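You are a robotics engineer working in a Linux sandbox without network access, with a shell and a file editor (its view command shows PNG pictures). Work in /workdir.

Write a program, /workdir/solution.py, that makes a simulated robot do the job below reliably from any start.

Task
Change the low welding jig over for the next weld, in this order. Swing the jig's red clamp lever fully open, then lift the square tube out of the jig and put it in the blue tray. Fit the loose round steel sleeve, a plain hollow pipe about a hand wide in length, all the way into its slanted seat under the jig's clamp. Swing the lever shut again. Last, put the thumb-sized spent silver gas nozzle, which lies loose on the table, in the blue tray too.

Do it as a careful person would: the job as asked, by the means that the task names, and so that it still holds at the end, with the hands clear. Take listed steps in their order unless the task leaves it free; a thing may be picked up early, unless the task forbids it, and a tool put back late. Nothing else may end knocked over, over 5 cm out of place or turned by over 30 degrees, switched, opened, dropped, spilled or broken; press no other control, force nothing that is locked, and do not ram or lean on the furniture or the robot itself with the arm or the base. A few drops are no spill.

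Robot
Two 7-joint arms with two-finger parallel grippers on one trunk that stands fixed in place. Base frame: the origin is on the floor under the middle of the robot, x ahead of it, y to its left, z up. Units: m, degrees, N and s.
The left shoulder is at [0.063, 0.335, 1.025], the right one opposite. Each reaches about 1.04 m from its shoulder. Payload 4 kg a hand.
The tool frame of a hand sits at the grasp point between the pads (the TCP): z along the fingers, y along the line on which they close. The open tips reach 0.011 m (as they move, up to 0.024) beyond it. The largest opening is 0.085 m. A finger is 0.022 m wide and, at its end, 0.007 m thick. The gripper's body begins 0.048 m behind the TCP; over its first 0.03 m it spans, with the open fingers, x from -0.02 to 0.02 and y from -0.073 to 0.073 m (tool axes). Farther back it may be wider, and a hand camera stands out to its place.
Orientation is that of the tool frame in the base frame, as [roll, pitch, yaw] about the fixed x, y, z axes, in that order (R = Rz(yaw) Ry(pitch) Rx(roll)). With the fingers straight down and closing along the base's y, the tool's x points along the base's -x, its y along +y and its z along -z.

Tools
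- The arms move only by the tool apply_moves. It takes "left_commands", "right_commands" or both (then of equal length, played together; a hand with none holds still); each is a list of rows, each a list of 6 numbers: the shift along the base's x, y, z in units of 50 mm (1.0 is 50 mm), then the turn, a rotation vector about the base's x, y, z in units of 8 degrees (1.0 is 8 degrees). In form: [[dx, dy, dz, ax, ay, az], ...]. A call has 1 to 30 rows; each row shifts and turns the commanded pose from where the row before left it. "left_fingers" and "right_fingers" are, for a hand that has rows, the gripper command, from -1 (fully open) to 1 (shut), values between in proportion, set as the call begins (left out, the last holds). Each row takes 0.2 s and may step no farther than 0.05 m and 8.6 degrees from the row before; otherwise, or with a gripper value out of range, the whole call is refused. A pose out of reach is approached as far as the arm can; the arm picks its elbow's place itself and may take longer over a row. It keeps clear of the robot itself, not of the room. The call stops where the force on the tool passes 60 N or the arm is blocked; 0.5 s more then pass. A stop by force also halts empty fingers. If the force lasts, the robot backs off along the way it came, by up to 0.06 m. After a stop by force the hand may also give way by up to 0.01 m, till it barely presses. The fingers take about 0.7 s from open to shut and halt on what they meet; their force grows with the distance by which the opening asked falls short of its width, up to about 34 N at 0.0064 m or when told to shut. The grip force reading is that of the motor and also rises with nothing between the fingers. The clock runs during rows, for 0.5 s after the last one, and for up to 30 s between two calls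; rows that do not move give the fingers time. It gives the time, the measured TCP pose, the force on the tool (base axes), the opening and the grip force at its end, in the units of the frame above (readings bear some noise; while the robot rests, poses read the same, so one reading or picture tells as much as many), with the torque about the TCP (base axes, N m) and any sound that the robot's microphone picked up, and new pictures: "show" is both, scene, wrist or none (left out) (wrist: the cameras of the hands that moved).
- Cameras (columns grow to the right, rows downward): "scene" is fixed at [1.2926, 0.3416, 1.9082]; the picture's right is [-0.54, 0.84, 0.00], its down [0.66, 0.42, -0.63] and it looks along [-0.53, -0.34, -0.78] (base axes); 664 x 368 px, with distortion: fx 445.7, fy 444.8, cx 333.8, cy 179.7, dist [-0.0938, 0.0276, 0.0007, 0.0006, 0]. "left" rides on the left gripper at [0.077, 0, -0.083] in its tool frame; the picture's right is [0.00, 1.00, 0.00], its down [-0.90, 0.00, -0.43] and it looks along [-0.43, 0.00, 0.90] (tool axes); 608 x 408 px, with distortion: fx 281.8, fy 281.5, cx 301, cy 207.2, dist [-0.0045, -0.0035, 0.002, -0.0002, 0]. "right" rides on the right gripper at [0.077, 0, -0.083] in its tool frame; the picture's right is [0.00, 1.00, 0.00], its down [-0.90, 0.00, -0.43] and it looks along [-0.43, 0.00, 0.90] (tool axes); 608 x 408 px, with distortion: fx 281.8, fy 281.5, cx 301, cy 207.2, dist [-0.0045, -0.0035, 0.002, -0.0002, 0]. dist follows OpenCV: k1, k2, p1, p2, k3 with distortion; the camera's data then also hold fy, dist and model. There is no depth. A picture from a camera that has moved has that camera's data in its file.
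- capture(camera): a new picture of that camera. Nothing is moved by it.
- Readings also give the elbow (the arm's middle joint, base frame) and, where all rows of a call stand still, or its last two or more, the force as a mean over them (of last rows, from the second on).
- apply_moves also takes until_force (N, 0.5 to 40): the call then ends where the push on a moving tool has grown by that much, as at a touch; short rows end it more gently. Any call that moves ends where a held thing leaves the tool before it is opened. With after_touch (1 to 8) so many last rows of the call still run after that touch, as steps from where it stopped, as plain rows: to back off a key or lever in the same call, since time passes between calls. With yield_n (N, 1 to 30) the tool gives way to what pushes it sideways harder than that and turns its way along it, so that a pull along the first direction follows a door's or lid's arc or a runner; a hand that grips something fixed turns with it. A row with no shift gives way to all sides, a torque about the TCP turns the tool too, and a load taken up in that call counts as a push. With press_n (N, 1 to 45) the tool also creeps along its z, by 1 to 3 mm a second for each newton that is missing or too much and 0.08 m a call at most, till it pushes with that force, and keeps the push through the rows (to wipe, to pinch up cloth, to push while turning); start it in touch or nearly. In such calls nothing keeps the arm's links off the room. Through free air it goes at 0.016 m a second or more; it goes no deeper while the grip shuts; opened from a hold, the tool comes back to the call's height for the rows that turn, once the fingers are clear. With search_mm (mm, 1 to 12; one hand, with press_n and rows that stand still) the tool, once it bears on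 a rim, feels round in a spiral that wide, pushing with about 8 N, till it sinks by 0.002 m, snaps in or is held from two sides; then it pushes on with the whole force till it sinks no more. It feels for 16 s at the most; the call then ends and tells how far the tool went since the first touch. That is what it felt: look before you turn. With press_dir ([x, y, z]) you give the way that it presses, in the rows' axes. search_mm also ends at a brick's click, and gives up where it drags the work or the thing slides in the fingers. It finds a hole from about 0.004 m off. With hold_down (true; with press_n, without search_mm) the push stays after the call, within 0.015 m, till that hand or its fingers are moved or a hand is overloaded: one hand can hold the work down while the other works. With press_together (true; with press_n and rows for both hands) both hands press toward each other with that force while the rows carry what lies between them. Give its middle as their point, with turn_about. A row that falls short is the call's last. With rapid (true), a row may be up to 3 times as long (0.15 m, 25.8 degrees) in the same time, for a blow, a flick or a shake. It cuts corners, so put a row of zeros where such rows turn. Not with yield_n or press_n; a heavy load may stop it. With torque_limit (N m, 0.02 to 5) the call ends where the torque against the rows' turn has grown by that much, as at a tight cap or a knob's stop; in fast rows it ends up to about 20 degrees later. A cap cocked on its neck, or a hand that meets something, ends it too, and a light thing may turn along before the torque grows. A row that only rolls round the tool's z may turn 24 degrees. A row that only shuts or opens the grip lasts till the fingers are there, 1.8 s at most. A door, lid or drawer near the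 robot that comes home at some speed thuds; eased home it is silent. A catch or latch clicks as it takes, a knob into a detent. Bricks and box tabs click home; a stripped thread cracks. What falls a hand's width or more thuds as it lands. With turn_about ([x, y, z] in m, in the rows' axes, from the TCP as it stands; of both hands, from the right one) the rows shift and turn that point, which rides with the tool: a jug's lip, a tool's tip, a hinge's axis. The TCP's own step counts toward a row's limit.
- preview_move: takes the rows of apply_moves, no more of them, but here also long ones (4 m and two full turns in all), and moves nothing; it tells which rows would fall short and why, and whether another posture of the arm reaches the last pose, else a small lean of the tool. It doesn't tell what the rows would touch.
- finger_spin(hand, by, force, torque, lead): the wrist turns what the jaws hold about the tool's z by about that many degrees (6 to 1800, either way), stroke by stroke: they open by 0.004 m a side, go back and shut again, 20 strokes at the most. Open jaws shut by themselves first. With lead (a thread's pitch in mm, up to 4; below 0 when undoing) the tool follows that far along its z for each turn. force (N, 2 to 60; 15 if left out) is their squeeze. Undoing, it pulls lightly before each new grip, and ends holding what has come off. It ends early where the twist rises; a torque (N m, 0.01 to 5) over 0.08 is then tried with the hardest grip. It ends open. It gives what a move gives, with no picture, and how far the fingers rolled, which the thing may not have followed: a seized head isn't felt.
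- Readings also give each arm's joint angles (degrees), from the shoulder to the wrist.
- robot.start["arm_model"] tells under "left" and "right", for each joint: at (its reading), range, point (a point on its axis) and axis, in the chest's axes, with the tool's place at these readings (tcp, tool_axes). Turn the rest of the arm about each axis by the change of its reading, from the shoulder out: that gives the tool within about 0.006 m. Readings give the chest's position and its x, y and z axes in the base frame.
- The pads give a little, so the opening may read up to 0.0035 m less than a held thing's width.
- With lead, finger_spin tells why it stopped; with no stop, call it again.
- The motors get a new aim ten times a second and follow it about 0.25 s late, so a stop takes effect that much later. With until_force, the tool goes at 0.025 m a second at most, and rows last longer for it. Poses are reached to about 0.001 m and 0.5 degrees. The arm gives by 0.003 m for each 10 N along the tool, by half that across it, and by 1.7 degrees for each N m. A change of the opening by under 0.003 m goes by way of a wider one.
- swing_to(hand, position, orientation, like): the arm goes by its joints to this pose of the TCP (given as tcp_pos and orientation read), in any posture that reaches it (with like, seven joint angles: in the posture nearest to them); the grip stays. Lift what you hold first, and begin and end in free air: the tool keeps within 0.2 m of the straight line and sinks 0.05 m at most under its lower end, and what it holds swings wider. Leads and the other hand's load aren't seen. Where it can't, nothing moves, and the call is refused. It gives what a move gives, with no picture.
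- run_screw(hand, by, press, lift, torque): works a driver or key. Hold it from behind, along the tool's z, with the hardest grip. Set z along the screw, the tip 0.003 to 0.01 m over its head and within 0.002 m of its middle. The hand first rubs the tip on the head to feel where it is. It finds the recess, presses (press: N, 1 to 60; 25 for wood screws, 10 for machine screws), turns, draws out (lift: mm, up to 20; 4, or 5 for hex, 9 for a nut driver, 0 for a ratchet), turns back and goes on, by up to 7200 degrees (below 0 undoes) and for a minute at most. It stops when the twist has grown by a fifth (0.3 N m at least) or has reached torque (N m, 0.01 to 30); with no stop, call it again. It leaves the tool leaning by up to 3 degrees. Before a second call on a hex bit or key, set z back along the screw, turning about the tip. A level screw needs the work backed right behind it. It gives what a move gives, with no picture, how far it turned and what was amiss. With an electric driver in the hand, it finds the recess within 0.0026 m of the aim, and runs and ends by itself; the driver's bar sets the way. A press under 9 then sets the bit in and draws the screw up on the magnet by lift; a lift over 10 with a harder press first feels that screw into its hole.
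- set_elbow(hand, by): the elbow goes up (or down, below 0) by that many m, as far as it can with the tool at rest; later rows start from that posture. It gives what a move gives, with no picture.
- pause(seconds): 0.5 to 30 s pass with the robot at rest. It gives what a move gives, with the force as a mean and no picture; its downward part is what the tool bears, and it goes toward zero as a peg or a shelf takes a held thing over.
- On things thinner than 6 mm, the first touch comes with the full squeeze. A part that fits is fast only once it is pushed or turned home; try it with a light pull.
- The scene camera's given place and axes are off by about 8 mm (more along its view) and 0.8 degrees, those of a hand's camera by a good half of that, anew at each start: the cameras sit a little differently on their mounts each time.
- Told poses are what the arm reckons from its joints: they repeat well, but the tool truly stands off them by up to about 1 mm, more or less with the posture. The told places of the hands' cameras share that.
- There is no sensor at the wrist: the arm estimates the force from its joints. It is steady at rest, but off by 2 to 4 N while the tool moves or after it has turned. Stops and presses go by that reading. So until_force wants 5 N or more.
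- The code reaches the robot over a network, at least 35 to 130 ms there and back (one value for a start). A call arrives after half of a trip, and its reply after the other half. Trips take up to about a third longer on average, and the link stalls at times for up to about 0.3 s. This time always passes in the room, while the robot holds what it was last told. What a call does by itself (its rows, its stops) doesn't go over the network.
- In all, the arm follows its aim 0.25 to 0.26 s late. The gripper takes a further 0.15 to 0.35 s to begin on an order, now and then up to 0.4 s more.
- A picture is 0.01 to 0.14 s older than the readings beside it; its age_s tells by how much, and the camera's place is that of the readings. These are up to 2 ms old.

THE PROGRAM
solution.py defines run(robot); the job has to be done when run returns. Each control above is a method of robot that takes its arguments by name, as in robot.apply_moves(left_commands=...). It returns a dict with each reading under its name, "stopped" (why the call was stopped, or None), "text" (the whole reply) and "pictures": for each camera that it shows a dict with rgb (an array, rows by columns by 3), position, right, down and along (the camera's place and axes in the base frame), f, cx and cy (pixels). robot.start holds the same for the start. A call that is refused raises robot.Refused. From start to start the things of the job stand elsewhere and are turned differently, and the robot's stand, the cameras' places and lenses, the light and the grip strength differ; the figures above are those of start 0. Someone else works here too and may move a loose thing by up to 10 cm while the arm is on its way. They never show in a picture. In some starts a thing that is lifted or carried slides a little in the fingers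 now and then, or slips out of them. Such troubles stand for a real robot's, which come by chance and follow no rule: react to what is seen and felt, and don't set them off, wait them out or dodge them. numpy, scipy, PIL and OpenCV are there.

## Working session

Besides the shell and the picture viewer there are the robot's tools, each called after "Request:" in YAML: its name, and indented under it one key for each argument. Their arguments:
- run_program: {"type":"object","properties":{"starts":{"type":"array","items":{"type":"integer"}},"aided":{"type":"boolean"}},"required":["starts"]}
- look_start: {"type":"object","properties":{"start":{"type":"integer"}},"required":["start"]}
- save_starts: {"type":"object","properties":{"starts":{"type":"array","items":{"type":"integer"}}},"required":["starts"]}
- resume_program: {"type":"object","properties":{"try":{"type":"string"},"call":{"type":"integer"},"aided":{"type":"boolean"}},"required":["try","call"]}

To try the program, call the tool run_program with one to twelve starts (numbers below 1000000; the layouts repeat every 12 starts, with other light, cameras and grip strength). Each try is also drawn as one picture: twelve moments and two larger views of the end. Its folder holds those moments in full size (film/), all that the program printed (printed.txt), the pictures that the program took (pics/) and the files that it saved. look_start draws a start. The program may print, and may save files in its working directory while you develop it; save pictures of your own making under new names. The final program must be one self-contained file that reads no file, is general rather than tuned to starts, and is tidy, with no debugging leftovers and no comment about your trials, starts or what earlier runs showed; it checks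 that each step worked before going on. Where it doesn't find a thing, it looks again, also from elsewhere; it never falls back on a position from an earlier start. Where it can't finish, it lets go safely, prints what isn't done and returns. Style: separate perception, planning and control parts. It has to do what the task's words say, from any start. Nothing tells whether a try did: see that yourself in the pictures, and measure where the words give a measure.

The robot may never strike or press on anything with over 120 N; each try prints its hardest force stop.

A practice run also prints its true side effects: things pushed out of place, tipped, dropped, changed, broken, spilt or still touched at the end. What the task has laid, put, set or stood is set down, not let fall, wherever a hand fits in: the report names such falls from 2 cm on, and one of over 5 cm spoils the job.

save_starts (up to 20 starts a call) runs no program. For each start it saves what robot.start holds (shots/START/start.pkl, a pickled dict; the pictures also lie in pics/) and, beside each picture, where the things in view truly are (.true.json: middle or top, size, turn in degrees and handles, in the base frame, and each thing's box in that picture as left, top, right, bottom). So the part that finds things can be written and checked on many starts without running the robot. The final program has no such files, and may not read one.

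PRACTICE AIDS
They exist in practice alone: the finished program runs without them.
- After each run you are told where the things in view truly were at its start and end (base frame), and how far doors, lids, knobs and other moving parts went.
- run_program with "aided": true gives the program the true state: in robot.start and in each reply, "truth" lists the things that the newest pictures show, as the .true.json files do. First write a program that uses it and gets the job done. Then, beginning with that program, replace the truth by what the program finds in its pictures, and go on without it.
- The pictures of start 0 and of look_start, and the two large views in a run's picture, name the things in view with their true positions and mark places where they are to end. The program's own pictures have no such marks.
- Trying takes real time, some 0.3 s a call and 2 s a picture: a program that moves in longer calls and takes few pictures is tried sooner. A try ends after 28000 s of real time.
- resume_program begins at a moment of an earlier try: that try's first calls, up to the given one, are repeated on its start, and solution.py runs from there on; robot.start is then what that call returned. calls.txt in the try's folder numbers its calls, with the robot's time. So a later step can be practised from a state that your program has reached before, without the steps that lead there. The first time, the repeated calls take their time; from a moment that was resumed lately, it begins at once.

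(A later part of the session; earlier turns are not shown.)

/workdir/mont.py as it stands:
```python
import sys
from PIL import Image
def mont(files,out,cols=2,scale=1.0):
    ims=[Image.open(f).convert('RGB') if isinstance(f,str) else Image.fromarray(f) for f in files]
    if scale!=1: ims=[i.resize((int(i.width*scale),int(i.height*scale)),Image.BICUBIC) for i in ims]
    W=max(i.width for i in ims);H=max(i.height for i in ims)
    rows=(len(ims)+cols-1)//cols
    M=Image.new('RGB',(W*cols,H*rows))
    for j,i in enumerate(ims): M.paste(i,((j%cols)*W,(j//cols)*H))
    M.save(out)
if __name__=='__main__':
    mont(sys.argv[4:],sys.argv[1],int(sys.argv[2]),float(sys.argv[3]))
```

```bash
cd /workdir && cat src/e_control.py dev/debug.py
```

```text
# ======================================================================================
# Control
# ======================================================================================

class Dropped(Trouble):
    """What the hand held has left it."""

    def __init__(self, shape, place):
        super().__init__(f"the {shape.name} left the fingers")
        self.shape, self.place = shape, place


class Refusal(Trouble):
    """The robot would not take an order."""


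class Rig:
    """The robot and its latest readings."""

    def __init__(self, robot):
        self.robot, self.readings = robot, robot.start

    def call(self, control, **arguments):
        try:
            reply = getattr(self.robot, control)(**arguments)
        except self.robot.Refused as refusal:
            raise Refusal(f"{control} was refused: {refusal}") from None
        if "left_tcp_pos" in reply:
            self.readings = reply
        return reply

    def picture(self, camera):
        return self.call("capture", camera=camera)["pictures"][camera]


class Hand:
    """Moves one arm and its gripper."""

    def __init__(self, rig, name):
        self.rig, self.name = rig, name
        self.arm = Arm(rig.robot.start, name)
        self.parked = False     # out of the other hand's way
        self.at_work = False    # near the work, so that it must draw back before it swings
        self.shut = False
        self.holding = None     # the shape that it carries
        self.trail = []         # the poses through which that was carried

    def reading(self, what):
        return np.array(self.rig.readings[f"{self.name}_{what}"], float)

    @property
    def pose(self):
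        axes = Rotation.from_euler("xyz", self.reading("orientation"), degrees=True).as_matrix()
        return pose(self.reading("tcp_pos"), axes)

    @property
    def posture(self):
        return np.radians(self.reading("joint angles"))

    @property
    def width(self):
        return float(self.reading("gripper_width"))

    def _call(self, control, **arguments):
        stopped = self.rig.call(control, **arguments)["stopped"]
        if self.holding and self.width < 0.6 * self.holding.width:
            lost, self.holding = self.holding, None
            raise Dropped(lost, self.pose[:3, 3])
        return stopped

    def _play(self, rows, **settings):
        for k in range(0, len(rows), 30):
            stopped = self._call("apply_moves", **{f"{self.name}_commands": rows[k:k + 30]}, **settings)
            if stopped:
                return stopped
        return None

    def _rows(self, goals, step, degrees):
        rows, at = [], self.pose
        for goal in goals:
            shift, spin = difference(at, goal)
            count = int(max(norm(shift) / step, np.degrees(norm(spin)) / degrees)) + 1
            rows += [(np.r_[shift / 0.05, np.degrees(spin) / 8] / count).tolist()] * count
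            at = goal
        return rows

    def move(self, *goals, step=0.02):
        """Go through the goals in straight lines."""
        stopped = self._play(self._rows(goals, step, 4.0))
        if stopped:
            self._call("pause", seconds=0.5)
            raise Trouble(f"the {self.name} hand was {stopped}")
        if distance(self.pose, goals[-1]) > 0.01:
            raise Trouble(f"the {self.name} hand fell short of its goal")

    def settle(self, goal):
        """Take out what is left of the error after a move."""
        for _ in range(3):
            shift, spin = difference(self.pose, goal)
            if norm(shift) < 0.0005 and norm(spin) < 0.005:
                break
            self.move(goal, step=0.003)

    def feel(self, goal, force=6.0, step=0.002):
        """Go toward the goal till the tool touches something; tells whether it did."""
        return bool(self._play(self._rows([goal], step, 2.0), until_force=force))

    def swing(self, postures, piece=60.0):
        """Go by the joints through these postures, in pieces short enough to keep to the way planned."""
        self.parked = False
        for goal in postures:
            start = self.posture
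            pieces = int(np.abs(goal - start)[:6].max() / np.radians(piece)) + 1
            for share in np.arange(1, pieces + 1) / pieces:
                q = start + share * (goal - start)
                T = self.arm.tool_at(q)
                try:
                    stopped = self._call("swing_to", hand=self.name, position=T[:3, 3].tolist(),
                                         orientation=roll_pitch_yaw(T), like=np.degrees(q).tolist())
                except Refusal:
                    if piece < 20:
                        raise
                    self.swing([q], piece / 4)
                    continue
                if stopped:
                    raise Trouble(f"the {self.name} arm was {stopped}")

    def fingers(self, opening):
        """Set the fingers; at 0 they grip as hard as they can."""
        self.shut, self.holding = opening == 0, None
        self._play([[0.0] * 6] * 2, **{f"{self.name}_fingers": float(np.clip(1 - 2 * opening / FULL_OPENING, -1, 1))})

    def reach(self, goal):
        """Bring the open fingers round a thing."""
        self.at_work = True
        if self.feel(goal, force=15.0, step=0.005):
            raise Trouble(f"the {self.name} hand met something on its way")
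        self.settle(goal)

    def grip(self, width, shape=None):
        """Shut the fingers on something of this width; shape tells what it is, if it is to be carried."""
        self.fingers(0)
        if abs(self.width - width) > 0.005:
            raise Trouble(f"the {self.name} fingers shut to {self.width:.3f} m instead of {width:.3f} m")
        self.holding, self.trail = shape, []

    def carry(self, goal, step=0.02):
        self.trail.append(self.pose)
        self.move(goal, step=step)

    def set_down(self, goal):
        """Lower what the hand holds till it rests, which should be at the goal, and let go."""
        self.move(moved(goal, 0.025 * Z), step=0.012)
        for _ in range(3):
            touched = self.feel(moved(goal, -0.015 * Z), force=5.0)
            if not touched:
                raise Trouble(f"there is nothing under the {self.holding.name}")
            if self.pose[2, 3] < goal[2, 3] + 0.004:
                break
        self.fingers(self.width + 0.02)

    def leave(self, goal):
        self.move(goal, step=0.012)
        self.at_work = False

    def get_clear(self):
        """After a trouble: put back what is carried, let go, and draw back from the work."""
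        if self.holding and self.trail:
            with suppress(Trouble):
                for at in self.trail[:0:-1]:
                    self.move(at, step=0.012)
                self.set_down(self.trail[0])
        if self.holding:
            self.feel(moved(self.pose, -0.3 * Z), force=8.0, step=0.005)
        if self.shut:
            self.fingers(self.width + 0.02)
        if self.at_work:
            self.feel(backed(self.pose, 0.09), force=20.0, step=0.005)
            self.at_work = False


# ---- dev only
import builtins, pickle, sys, time, traceback
_shots=[]; _truth={}
def _log(*a):
    with open('log.txt','a') as f: builtins.print(*a,file=f)
def print(*a):
    builtins.print(*a); _log('PRINT',*a)
    if sys.exc_info()[0] and not issubclass(sys.exc_info()[0],Trouble): builtins.print(traceback.format_exc())
def _stack():
    f=sys._getframe(2); out=[]
    while f:
        n=f.f_code.co_name
        if n=='attempt' or n=='run': break
        if not n.startswith(('_','<')) and n not in('picture','view','call'): out.append(n)
        f=f.f_back
    return '/'.join(out[::-1])
_call0=Rig.call
def _call(self,control,**k):
    try: r=_call0(self,control,**k)
    except Refusal as e: _log('REFUSED',_stack(),e); raise
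    for t in r.get('truth') or []:
        old=_truth.get(t['name'])
        if t['name'] in('round sleeve','spent gas nozzle','square tube','tube tray') and (not old or norm(np.subtract(old['centre'],t['centre']))>0.003): _log('   truth',t['name'],t['centre'],t['yaw'],t.get('tilt'))
        _truth[t['name']]=t
    if control=='capture':
        c=k['camera']; R=self.readings
        _shots.append(dict(tag=_stack(),camera=c,pic=r['pictures'][c],truth=r.get('truth'),width=R.get(c+'_gripper_width')))
        _log('shot',len(_shots)-1,c,_stack())
    else:
        n=k.get('hand') or ('left' if 'left_commands' in k else 'right' if 'right_commands' in k else 'left')
        _log(_stack(),n[0],'t',r['t'],r[n+'_tcp_pos'],r[n+'_orientation'],'F',r[n+'_contact_force'],'w',r[n+'_gripper_width'],'q',np.round(r[n+'_joint angles']).astype(int).tolist(),(r['stopped'] or '')[:110],[l[:120] for l in r['text'].split('\n') if not l.startswith(('left','right','chest','t:','stopped','truth'))] or '')
    return r
Rig.call=_call
def _fmt(v):
    if isinstance(v,np.ndarray) and v.shape==(4,4): return f"[{np.round(v[:3,3],4).tolist()} z{np.round(v[:3,2],3).tolist()} yaw{bearing(v[:3,0]):.1f}]"
    if isinstance(v,(list,tuple)): return '('+', '.join(_fmt(x) for x in v[:4])+')'
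    if isinstance(v,dict): return str({k:_fmt(x) for k,x in v.items()})
    if isinstance(v,(float,np.floating)): return f"{v:.3f}"
    if isinstance(v,Option): return f"opt{v.cost:.2f}"
    if isinstance(v,np.ndarray): return str(np.round(v,2).tolist())
    return str(v)
def _watch(name,show=_fmt):
    f=globals()[name]
    def _w(*a,**k):
        t=time.process_time(); v=f(*a,**k); _log('  =',name,show(v),f'{time.process_time()-t:.1f}s'); return v
    globals()[name]=_w
for _n in 'find_jig survey_jig lever_angle find_tray find_loose pin_down is_still_at sleeve_at_seat sleeve_in_hand find_aslant'.split(): _watch(_n)
_watch('rank',lambda v:f"{len(v)} {_fmt(v[0][:2]) if v else ''}")
_watch('joint_way',lambda v:v and len(v))
_run=run
def run(robot):
    try: _run(robot)
    finally: pickle.dump(_shots,open('shots.pkl','wb'))
```

```bash
cd /workdir && cat src/f_job.py
```

```text
# ======================================================================================
# The job
# ======================================================================================

class NoWay(Trouble):
    """No plan keeps the arm within its range and clear of everything."""


class Missing(Trouble):
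    """A thing was sought everywhere in vain."""


class Workplace:
    """What is known of the things round the robot."""

    def __init__(self):
        self.jig = self.tray = None
        self.lever = 0.0
        self.things = {}    # the poses of the loose things that are known
        self.hints = {}     # the places near which the others may be

    @property
    def table(self):
        return self.jig[2, 3]

    def lose(self, shape, near):
        self.things.pop(shape, None)
        self.hints[shape] = near

    def shift_tray(self, tray):
        """Note the tray's new pose, with what lies in it; returns the motion from the old one."""
        if tray[:3, 0] @ self.tray[:3, 0] < 0:
            tray = tray @ turn(Z, 180)
        motion = tray @ inverse(self.tray)
        self.things.update({shape: motion @ at for shape, at in self.things.items() if self.in_tray(shape, at)})
        self.tray = tray
        return motion

    def solids(self, without=None):
        """The jig, the tray, the bench and the loose things, less the lever or one thing."""
        blocks = jig_blocks(self.jig) + bench_blocks(self.jig)
        blocks += [] if self.tray is None else tray_blocks(self.tray)
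        blocks += [] if without == "lever" else lever_blocks(self.jig, self.lever)
        return blocks + [shape.block(at) for shape, at in self.things.items() if shape is not without]

    def obstacles(self, without=None):
        """The solids, and the room in which things that are not yet found may stand."""
        if self.jig is None:
            return [block(np.eye(4), 0.48, 2, -2, 2, 0, 1.4), block(np.eye(4), 0, 2, -2, 2, 0, 0.95)]
        unseen = block(self.jig, TABLE_LOW[0], TABLE_HIGH[0], TABLE_LOW[1], TABLE_HIGH[1], 0, SLEEVE_LENGTH)
        return self.solids(without) + ([] if SLEEVE in self.things else [unseen])

    def spots(self, near=None):
        """Places on the table to search round: first the one named, then those nearest to it."""
        spots = list(apply(self.jig, TABLE_SPOTS))
        if near is None:
            return spots
        return [np.r_[near[:2], self.table]] + sorted(spots, key=lambda spot: norm(spot - near))

    def could_lie(self, shape, at, among=None):
        """Whether this pose is over the table and not inside something else."""
        place = apply(inverse(self.jig), at[:3, 3])[:2]
        core = np.linspace(*shape.ends(at), 11)[1:-1]
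        return ((TABLE_LOW < place) & (place < TABLE_HIGH)).all() and gap_to(
            among or self.solids(shape), core[None], 0.0)[0] > 0.2 * shape.width

    def candidates(self, views, shape, middle, half):
        """Poses that are worth a closer look, those on the free table first."""
        found = [at for score, at in find_loose(views, shape, middle, half)
                 if score > LIKELY[shape] and self.could_lie(shape, at, bench_blocks(self.jig))]
        return sorted(found, key=lambda at: not self.could_lie(shape, at))

    def in_tray(self, shape, at):
        ends = apply(inverse(self.tray), shape.ends(at))
        return (np.abs(ends[:, :2]) < TRAY_SIZE[:2] / 2 + 0.008).all() and ends[:, 2].max() < shape.width / 2 + 0.015

    def is_seated(self, at):
        off = inverse(self.jig @ SLEEVE_IN_JIG) @ at
        return (np.abs(off[:3, 3]) < (0.005, 0.004, 0.0045)).all() and abs(off[2, 2]) > np.cos(np.radians(4))


class Crew:
    """The two hands: takes them through free air, to their work or to where they can see."""

    LOOKOUTS = ((0.42, 35), (0.27, 15), (0.5, 55))    # how far aside, and how far turned inward

    def __init__(self, robot, place):
        self.rig, self.place = Rig(robot), place
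        self.hands = self.left, self.right = Hand(self.rig, "left"), Hand(self.rig, "right")
        self.mounts = {}

    def other(self, hand):
        return self.right if hand is self.left else self.left

    def go(self, hand, plan, without=None):
        """Take the hand to the beginning of the best option that plan gives, and return that option."""
        other = self.other(hand)
        blocks = self.place.obstacles(without) + trunk_blocks() + other.arm.blocks(other.posture)
        for _, option, posture in rank(hand.arm, hand.posture, plan(blocks))[:8]:
            way = joint_way(hand.arm, hand.posture, posture, option.legs[0])
            if way:
                if abs(hand.width - option.legs[0].opening) > 0.003:
                    hand.fingers(option.legs[0].opening)
                with suppress(Refusal):
                    hand.swing(way)
                    return option
        raise NoWay(f"the {hand.name} hand found no clear way")

    def park(self, hand, lookout=LOOKOUTS[0]):
        self.go(hand, partial(lookout_options, 1 if hand is self.left else -1, *lookout))
        hand.parked = True

    def begin(self, plan, without=None, hands=None):
        """The first hand that can follow the plan and its option, with that hand at its beginning."""
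        for hand in hands or sorted(self.hands, key=lambda hand: hand.parked):
            if not self.other(hand).parked:
                self.park(self.other(hand))
            with suppress(NoWay):
                return hand, self.go(hand, plan, without)
        raise NoWay("no hand found a clear way")

    def view(self, hand):
        return View(self.rig.picture(hand.name), hand.name, self.mounts, hand.width)

    def look(self, target, azimuth, elevation, way, roll=0, hands=None):
        hand, _ = self.begin(partial(view_options, target, azimuth, elevation, way, roll), hands=hands)
        return self.view(hand)

    def look_out(self, target, aside, elevation, way):
        """Look at the target from the robot's side, or so many degrees aside from that."""
        return self.look(target, bearing(target - self.left.arm.shoulder) + aside, elevation, way)

    def look_at_jig(self, point, azimuth, *wish, hands=None):
        """Look at a point of the jig's frame from a side that is given in that frame."""
        jig = self.place.jig
        return self.look(apply(jig, point), bearing(jig[:3, 0]) + azimuth, *wish, hands=hands)

    def get_clear(self):
        for hand in self.hands:
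            with suppress(Trouble):
                hand.get_clear()


class Scout:
    """Finds things, by looking from as many places as it takes."""

    JIG_VIEWS = {"left": ((0, 70, 0.36), (-10, 30, 0.33), (-60, 45, 0.33), (-15, 55, 0.36, 90)),
                 "right": ((10, 70, 0.36), (5, 30, 0.33))}

    def __init__(self, crew):
        self.crew, self.place = crew, crew.place
        self.lookouts = cycle(crew.LOOKOUTS)

    def survey(self):
        """Find the jig, the cameras' misplacements, the tube, the tray and the sleeve."""
        crew, place = self.crew, self.place
        far = self.overview()
        jig = find_jig(far)
        if jig is None:
            raise Trouble("the jig is not to be seen")
        place.jig = jig
        near = [crew.look_at_jig((0, 0.12, 0.1), *wish, hands=[hand])
                for hand in crew.hands[::-1] for wish in self.JIG_VIEWS[hand.name]]
        place.jig, mounts = survey_jig(near, jig)
        crew.mounts.update(mounts)
        if support(near, LOADED_JIG_OUTLINE, place.jig)[0] < 0.32:
            raise Trouble("the near pictures don't bear out where the jig stands")
        tube = place.jig @ TUBE_IN_JIG
        place.lose(TUBE, tube[:3, 3])
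        if support(near, OUTLINES[TUBE], tube)[0] > LIKELY[TUBE]:
            place.things[TUBE] = tube
        place.tray = find_tray(far[:2], place.table)
        if place.tray is None:
            place.tray = self.seek_tray()
        standing = find_resting(far[:2], SLEEVE, True, apply(place.jig, (-0.2, 0.15, 0)), 0.45)
        place.hints[SLEEVE] = next((at[:3, 3] for _, at in best_first(standing) if place.could_lie(SLEEVE, at)), None)
        self.locate(SLEEVE)

    def overview(self):
        """Pictures of both hands from the next lookouts, and one of the fixed camera."""
        crew, lookout = self.crew, next(self.lookouts)
        if self.place.jig is None:
            for hand in crew.hands:
                hand.move(moved(hand.pose, min(0, 0.33 - hand.pose[0, 3]) * X))
        for hand in sorted(crew.hands[::-1], key=lambda hand: hand.parked):
            crew.park(hand, lookout)
        crew.mounts.clear()
        for hand in crew.hands:
            crew.mounts[hand.name] = rough_mount(crew.view(hand))
        return [crew.view(hand) for hand in crew.hands] + [View(crew.rig.picture("scene"), "scene", crew.mounts)]

    def seek_tray(self, near=None):
        for spot in self.place.spots(near):
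            with suppress(NoWay):
                tray = find_tray([self.crew.look_out(spot, 0, 75, 0.45)], self.place.table)
                if tray is not None:
                    return tray
        raise Missing("the blue tray was not found")

    def locate(self, shape):
        """The pose of a loose thing, which is sought unless it is known."""
        if shape not in self.place.things:
            self.place.things[shape] = self.seek(shape, self.place.hints.get(shape))
        return self.place.things[shape]

    def seek(self, shape, near):
        crew, place = self.crew, self.place
        if shape is SLEEVE and near is not None and norm(near - apply(place.jig, SLEEVE_IN_JIG[:3, 3])) < 0.12:
            views = [crew.look_at_jig(SLEEVE_IN_JIG[:3, 3], *wish) for wish in ((-35, 45, 0.24), (-10, 25, 0.24))]
            at = sleeve_at_seat(views, place.jig)
            if at is not None:
                return at
        for (aside, elevation), spot in product(((0, 78), (25, 62)), place.spots(near)):
            with suppress(NoWay):
                first = crew.look_out(spot, aside, elevation, 0.38)
                for guess in place.candidates([first], shape, spot, 0.2)[:2]:
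                    at = pin_down([first, crew.look_out(guess[:3, 3], aside - 25, 50, 0.3)], shape, guess)
                    if at is not None and place.could_lie(shape, at):
                        return at
        raise Missing(f"the {shape.name} was not found")

    def lever_angle(self, hand):
        angle = lever_angle(self.crew.view(hand), self.place.jig)
        for azimuth in (-10, -35):
            if angle is None:
                angle = lever_angle(self.crew.look_at_jig(LEVER_PIVOT, azimuth, 20, 0.28), self.place.jig)
        if angle is None:
            raise Trouble("the lever is not to be seen")
        return angle


class Job:
    """The steps. Each one checks its outcome, and may be tried again after a trouble."""

    ATTEMPTS = 5
    LEVER_TOLERANCE = 6.0

    def __init__(self, robot):
        self.place = Workplace()
        self.crew = Crew(robot, self.place)
        self.scout = Scout(self.crew)
        self.doubted = pose()    # where a picture last failed to show a thing

    def steps(self):
        return [("find the jig, the tray and the sleeve", self.scout.survey),
                ("swing the lever open", partial(self.swing_lever, LEVER_SWING)),
                ("put the square tube in the tray", partial(self.stow, TUBE, tube_options)),
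                ("fit the sleeve into its seat", self.fit_sleeve),
                ("swing the lever shut", partial(self.swing_lever, 0.0)),
                ("put the gas nozzle in the tray", partial(self.stow, NOZZLE, nozzle_options))]

    def attempt(self, name, step):
        """Try a step till it works; tells whether it did."""
        for _ in range(self.ATTEMPTS):
            try:
                step()
                return True
            except Exception as trouble:    # whatever it was, the hands must come clear
                print(f"Trouble with '{name}': {trouble}")
                if isinstance(trouble, Dropped):
                    self.place.lose(trouble.shape, trouble.place)
                self.crew.get_clear()
                if isinstance(trouble, Missing):
                    break
        return False

    def withdraw(self):
        for hand in self.crew.hands:
            if not hand.parked:
                with suppress(Trouble):
                    self.crew.park(hand)

    def swing_lever(self, end):
        crew, place = self.crew, self.place
        hand, option = crew.begin(partial(lever_options, place.jig, place.lever, end), "lever", crew.hands[::-1])
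        _, grip, *arc, away = (leg.goal for leg in option.legs)
        angle = lever_angle(crew.view(hand), place.jig)
        if angle is not None and abs(angle - place.lever) > self.LEVER_TOLERANCE:
            place.lever = np.clip(angle, 0, LEVER_SWING)
            raise Trouble(f"the lever stands at {angle:.0f} degrees")
        hand.reach(grip)
        hand.grip(LEVER_GRIP)
        hand.move(*arc)
        place.lever = end
        hand.fingers(LEVER_OPENING)
        hand.leave(away)
        angle = self.scout.lever_angle(hand)
        if abs(angle - end) > self.LEVER_TOLERANCE:
            place.lever = np.clip(angle, 0, LEVER_SWING)
            raise Trouble(f"the lever stays at {angle:.0f} degrees")
        crew.park(hand)

    def make_sure(self, hand, shape, at):
        """Check that a thing hasn't been moved. A search that has found it here again outweighs one picture."""
        if distance(at, self.doubted) > 0.005 and not is_still_at(self.crew.view(hand), shape, at):
            self.doubted = at
            raise Trouble(f"the {shape.name} doesn't show where it was")

    def pick(self, shape, plan):
        """Take a thing and carry it through the first legs of its plan; returns the hand and its option."""
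        at = self.place.things[shape]
        try:
            hand, option = self.crew.begin(partial(plan, at), shape)
        finally:
            self.place.lose(shape, at[:3, 3])
        _, grip, lifted, aside = (leg.goal for leg in option.legs[:4])
        self.make_sure(hand, shape, at)
        hand.reach(grip)
        if is_upright(at):
            self.make_sure(hand, shape, at)
        hand.grip(shape.width - 0.001, shape)
        hand.carry(lifted, step=0.008)
        hand.carry(aside)
        return hand, option

    def stow(self, shape, plan):
        """Put a thing in the tray."""
        crew, place = self.crew, self.place
        if place.in_tray(shape, self.scout.locate(shape)):
            return
        hand, option = self.pick(shape, partial(plan, place.jig, place.tray))
        over, _, away = (leg.goal for leg in option.legs[4:])
        hand.carry(over)
        target = option.place
        tray = find_tray([crew.view(each) for each in crew.hands], place.table)
        if tray is not None and distance(tray, place.tray) > 0.012:
            over, away, target = place.shift_tray(tray) @ np.array([over, away, target])
            hand.carry(over)
        hand.set_down(moved(over, -CARRY_HEIGHT * Z))
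        place.things[shape] = target
        hand.leave(away)
        view = crew.look_out(place.tray[:3, 3], 0, 80, 0.42)
        place.lose(shape, target[:3, 3])
        for at in place.candidates([view], shape, place.tray[:3, 3] + TRAY_FLOOR * Z, 0.15):
            if place.in_tray(shape, at) and place.could_lie(shape, at):
                place.things[shape] = at
                return
        raise Trouble(f"the {shape.name} doesn't show in the tray")

    def fit_sleeve(self):
        place = self.place
        if place.is_seated(self.scout.locate(SLEEVE)):
            return
        hand, option = self.pick(SLEEVE, partial(sleeve_options, place.jig))
        self.insert(hand, option)
        place.things[SLEEVE] = seated = place.jig @ SLEEVE_IN_JIG
        hand.leave(backed(hand.pose, 0.08))
        views = [self.crew.view(hand), self.crew.look_at_jig(SLEEVE_IN_JIG[:3, 3], -10, 25, 0.24)]
        at = sleeve_at_seat(views, place.jig)
        if at is None or not place.is_seated(at):
            place.lose(SLEEVE, seated[:3, 3])
            raise Trouble("the sleeve doesn't show all the way in its seat")

    def insert(self, hand, option):
        """Lower the sleeve between the seat's cheeks to its floor, bring it to the ledge and let go."""
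        across, downhill, axis = (self.place.jig @ SEAT)[:3, :3].T
        front = option.legs[4]

        def measured(held):
            return sleeve_in_hand(self.crew.view(hand), held)

        def aim(held, height, aside=0.0):
            return moved(seating_pose(option.place, held), height * axis + aside * across - 0.004 * downhill)

        held = measured(front.load[1])
        hand.carry(front.goal)
        held = measured(held)
        hand.carry(aim(held, 0.055))
        for aside in (0, 0.0025, -0.0025, 0.005, -0.005):
            held = measured(held)
            hand.carry(aim(held, 0.02, aside), step=0.01)
            hand.settle(aim(held, 0.02, aside))
            touched = hand.feel(aim(held, -0.008, aside))
            if touched and (hand.pose - aim(held, 0))[:3, 3] @ axis < 0.0055:
                hand.feel(moved(hand.pose, 0.0007 * axis + 0.01 * downhill), step=0.001)
                hand.fingers(SEAT_OPENING)
                return
            hand.move(aim(held, 0.055), step=0.01)
        raise Trouble("the sleeve would not go down into its seat")


def run(robot):
    job = Job(robot)
    steps = job.steps()
    while steps and job.attempt(*steps[0]):
        steps.pop(0)
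    job.withdraw()
    print("Not done: " + "; ".join(name for name, _ in steps) if steps else "The jig is changed over.")
```

```bash
cd /workdir && ls runs | tail -20 && ls runs/008_*21* && cat summ.py && cat shots.py && cat runs/008_*21*/printed.txt
```

```text
006_start14
006_start15
006_start16
006_start6
006_start8
006_start9
007_start0
007_start8
008_start21
008_start22
008_start23
008_start24
008_start25
008_start26
008_start27
008_start28
008_start29
008_start30
008_start31
008_start32
calls.txt
film
film.png
log.txt
pics
printed.txt
shots.pkl
solution.py
import sys,re,glob,numpy as np
for run in sorted(sum((glob.glob(f'runs/{a}*') for a in sys.argv[1:]),[])):
    L=open(run+'/log.txt').read().split('\n')
    g=lambda k:[l for l in L if k in l]
    num=lambda l:[float(x) for x in re.findall(r'-?\d+\.\d+',l)]
    H=np.array([num(l)[:6] for l in g('= sleeve_in_hand')])
    foot=(H[:,:3]-0.05*H[:,3:6])*1000 if len(H) else np.zeros((1,3))
    few=[int(l.split()[2]) for l in g('= rank')]
    print(run[5:],'feels',len(g('insert/feel')),'foot',np.round(foot[:,[0,2]]-[-65.8,36.0],1).tolist(),'lever',[l.split()[2][:4] for l in g('= lever_angle')],'trayNone',len(g('= find_tray None')),'still',''.join(l.split()[2][0] for l in g('= is_still_at')),'pins',len(g('= pin_down')),'ref',len(g('REFUSED')),'minrank',sorted(few)[:3],'noway',len(g('joint_way None')),'sd',len(g('set_down/feel')))
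    for l in g('PRINT Tr')+g('PRINT Not'): print('    ',l[:200])
import pickle,sys,cv2,numpy as np
from mont import mont
def show(run,sel=None,cols=5,scale=0.55,out='viz/m.png'):
    S=pickle.load(open(f'{run}/shots.pkl','rb')); ims=[]
    for i,s in enumerate(S):
        if sel and not any(s['tag'].startswith(k) or k==str(i) for k in sel): continue
        im=s['pic']['rgb'].copy(); cv2.putText(im,f"{i} {s['tag']}",(4,24),0,0.8,(255,255,0),2); ims.append(im)
    mont(ims,out,cols,scale)
if __name__=='__main__': show(sys.argv[1],sys.argv[4:],int(sys.argv[2]),float(sys.argv[3]))
The jig is changed over.
```

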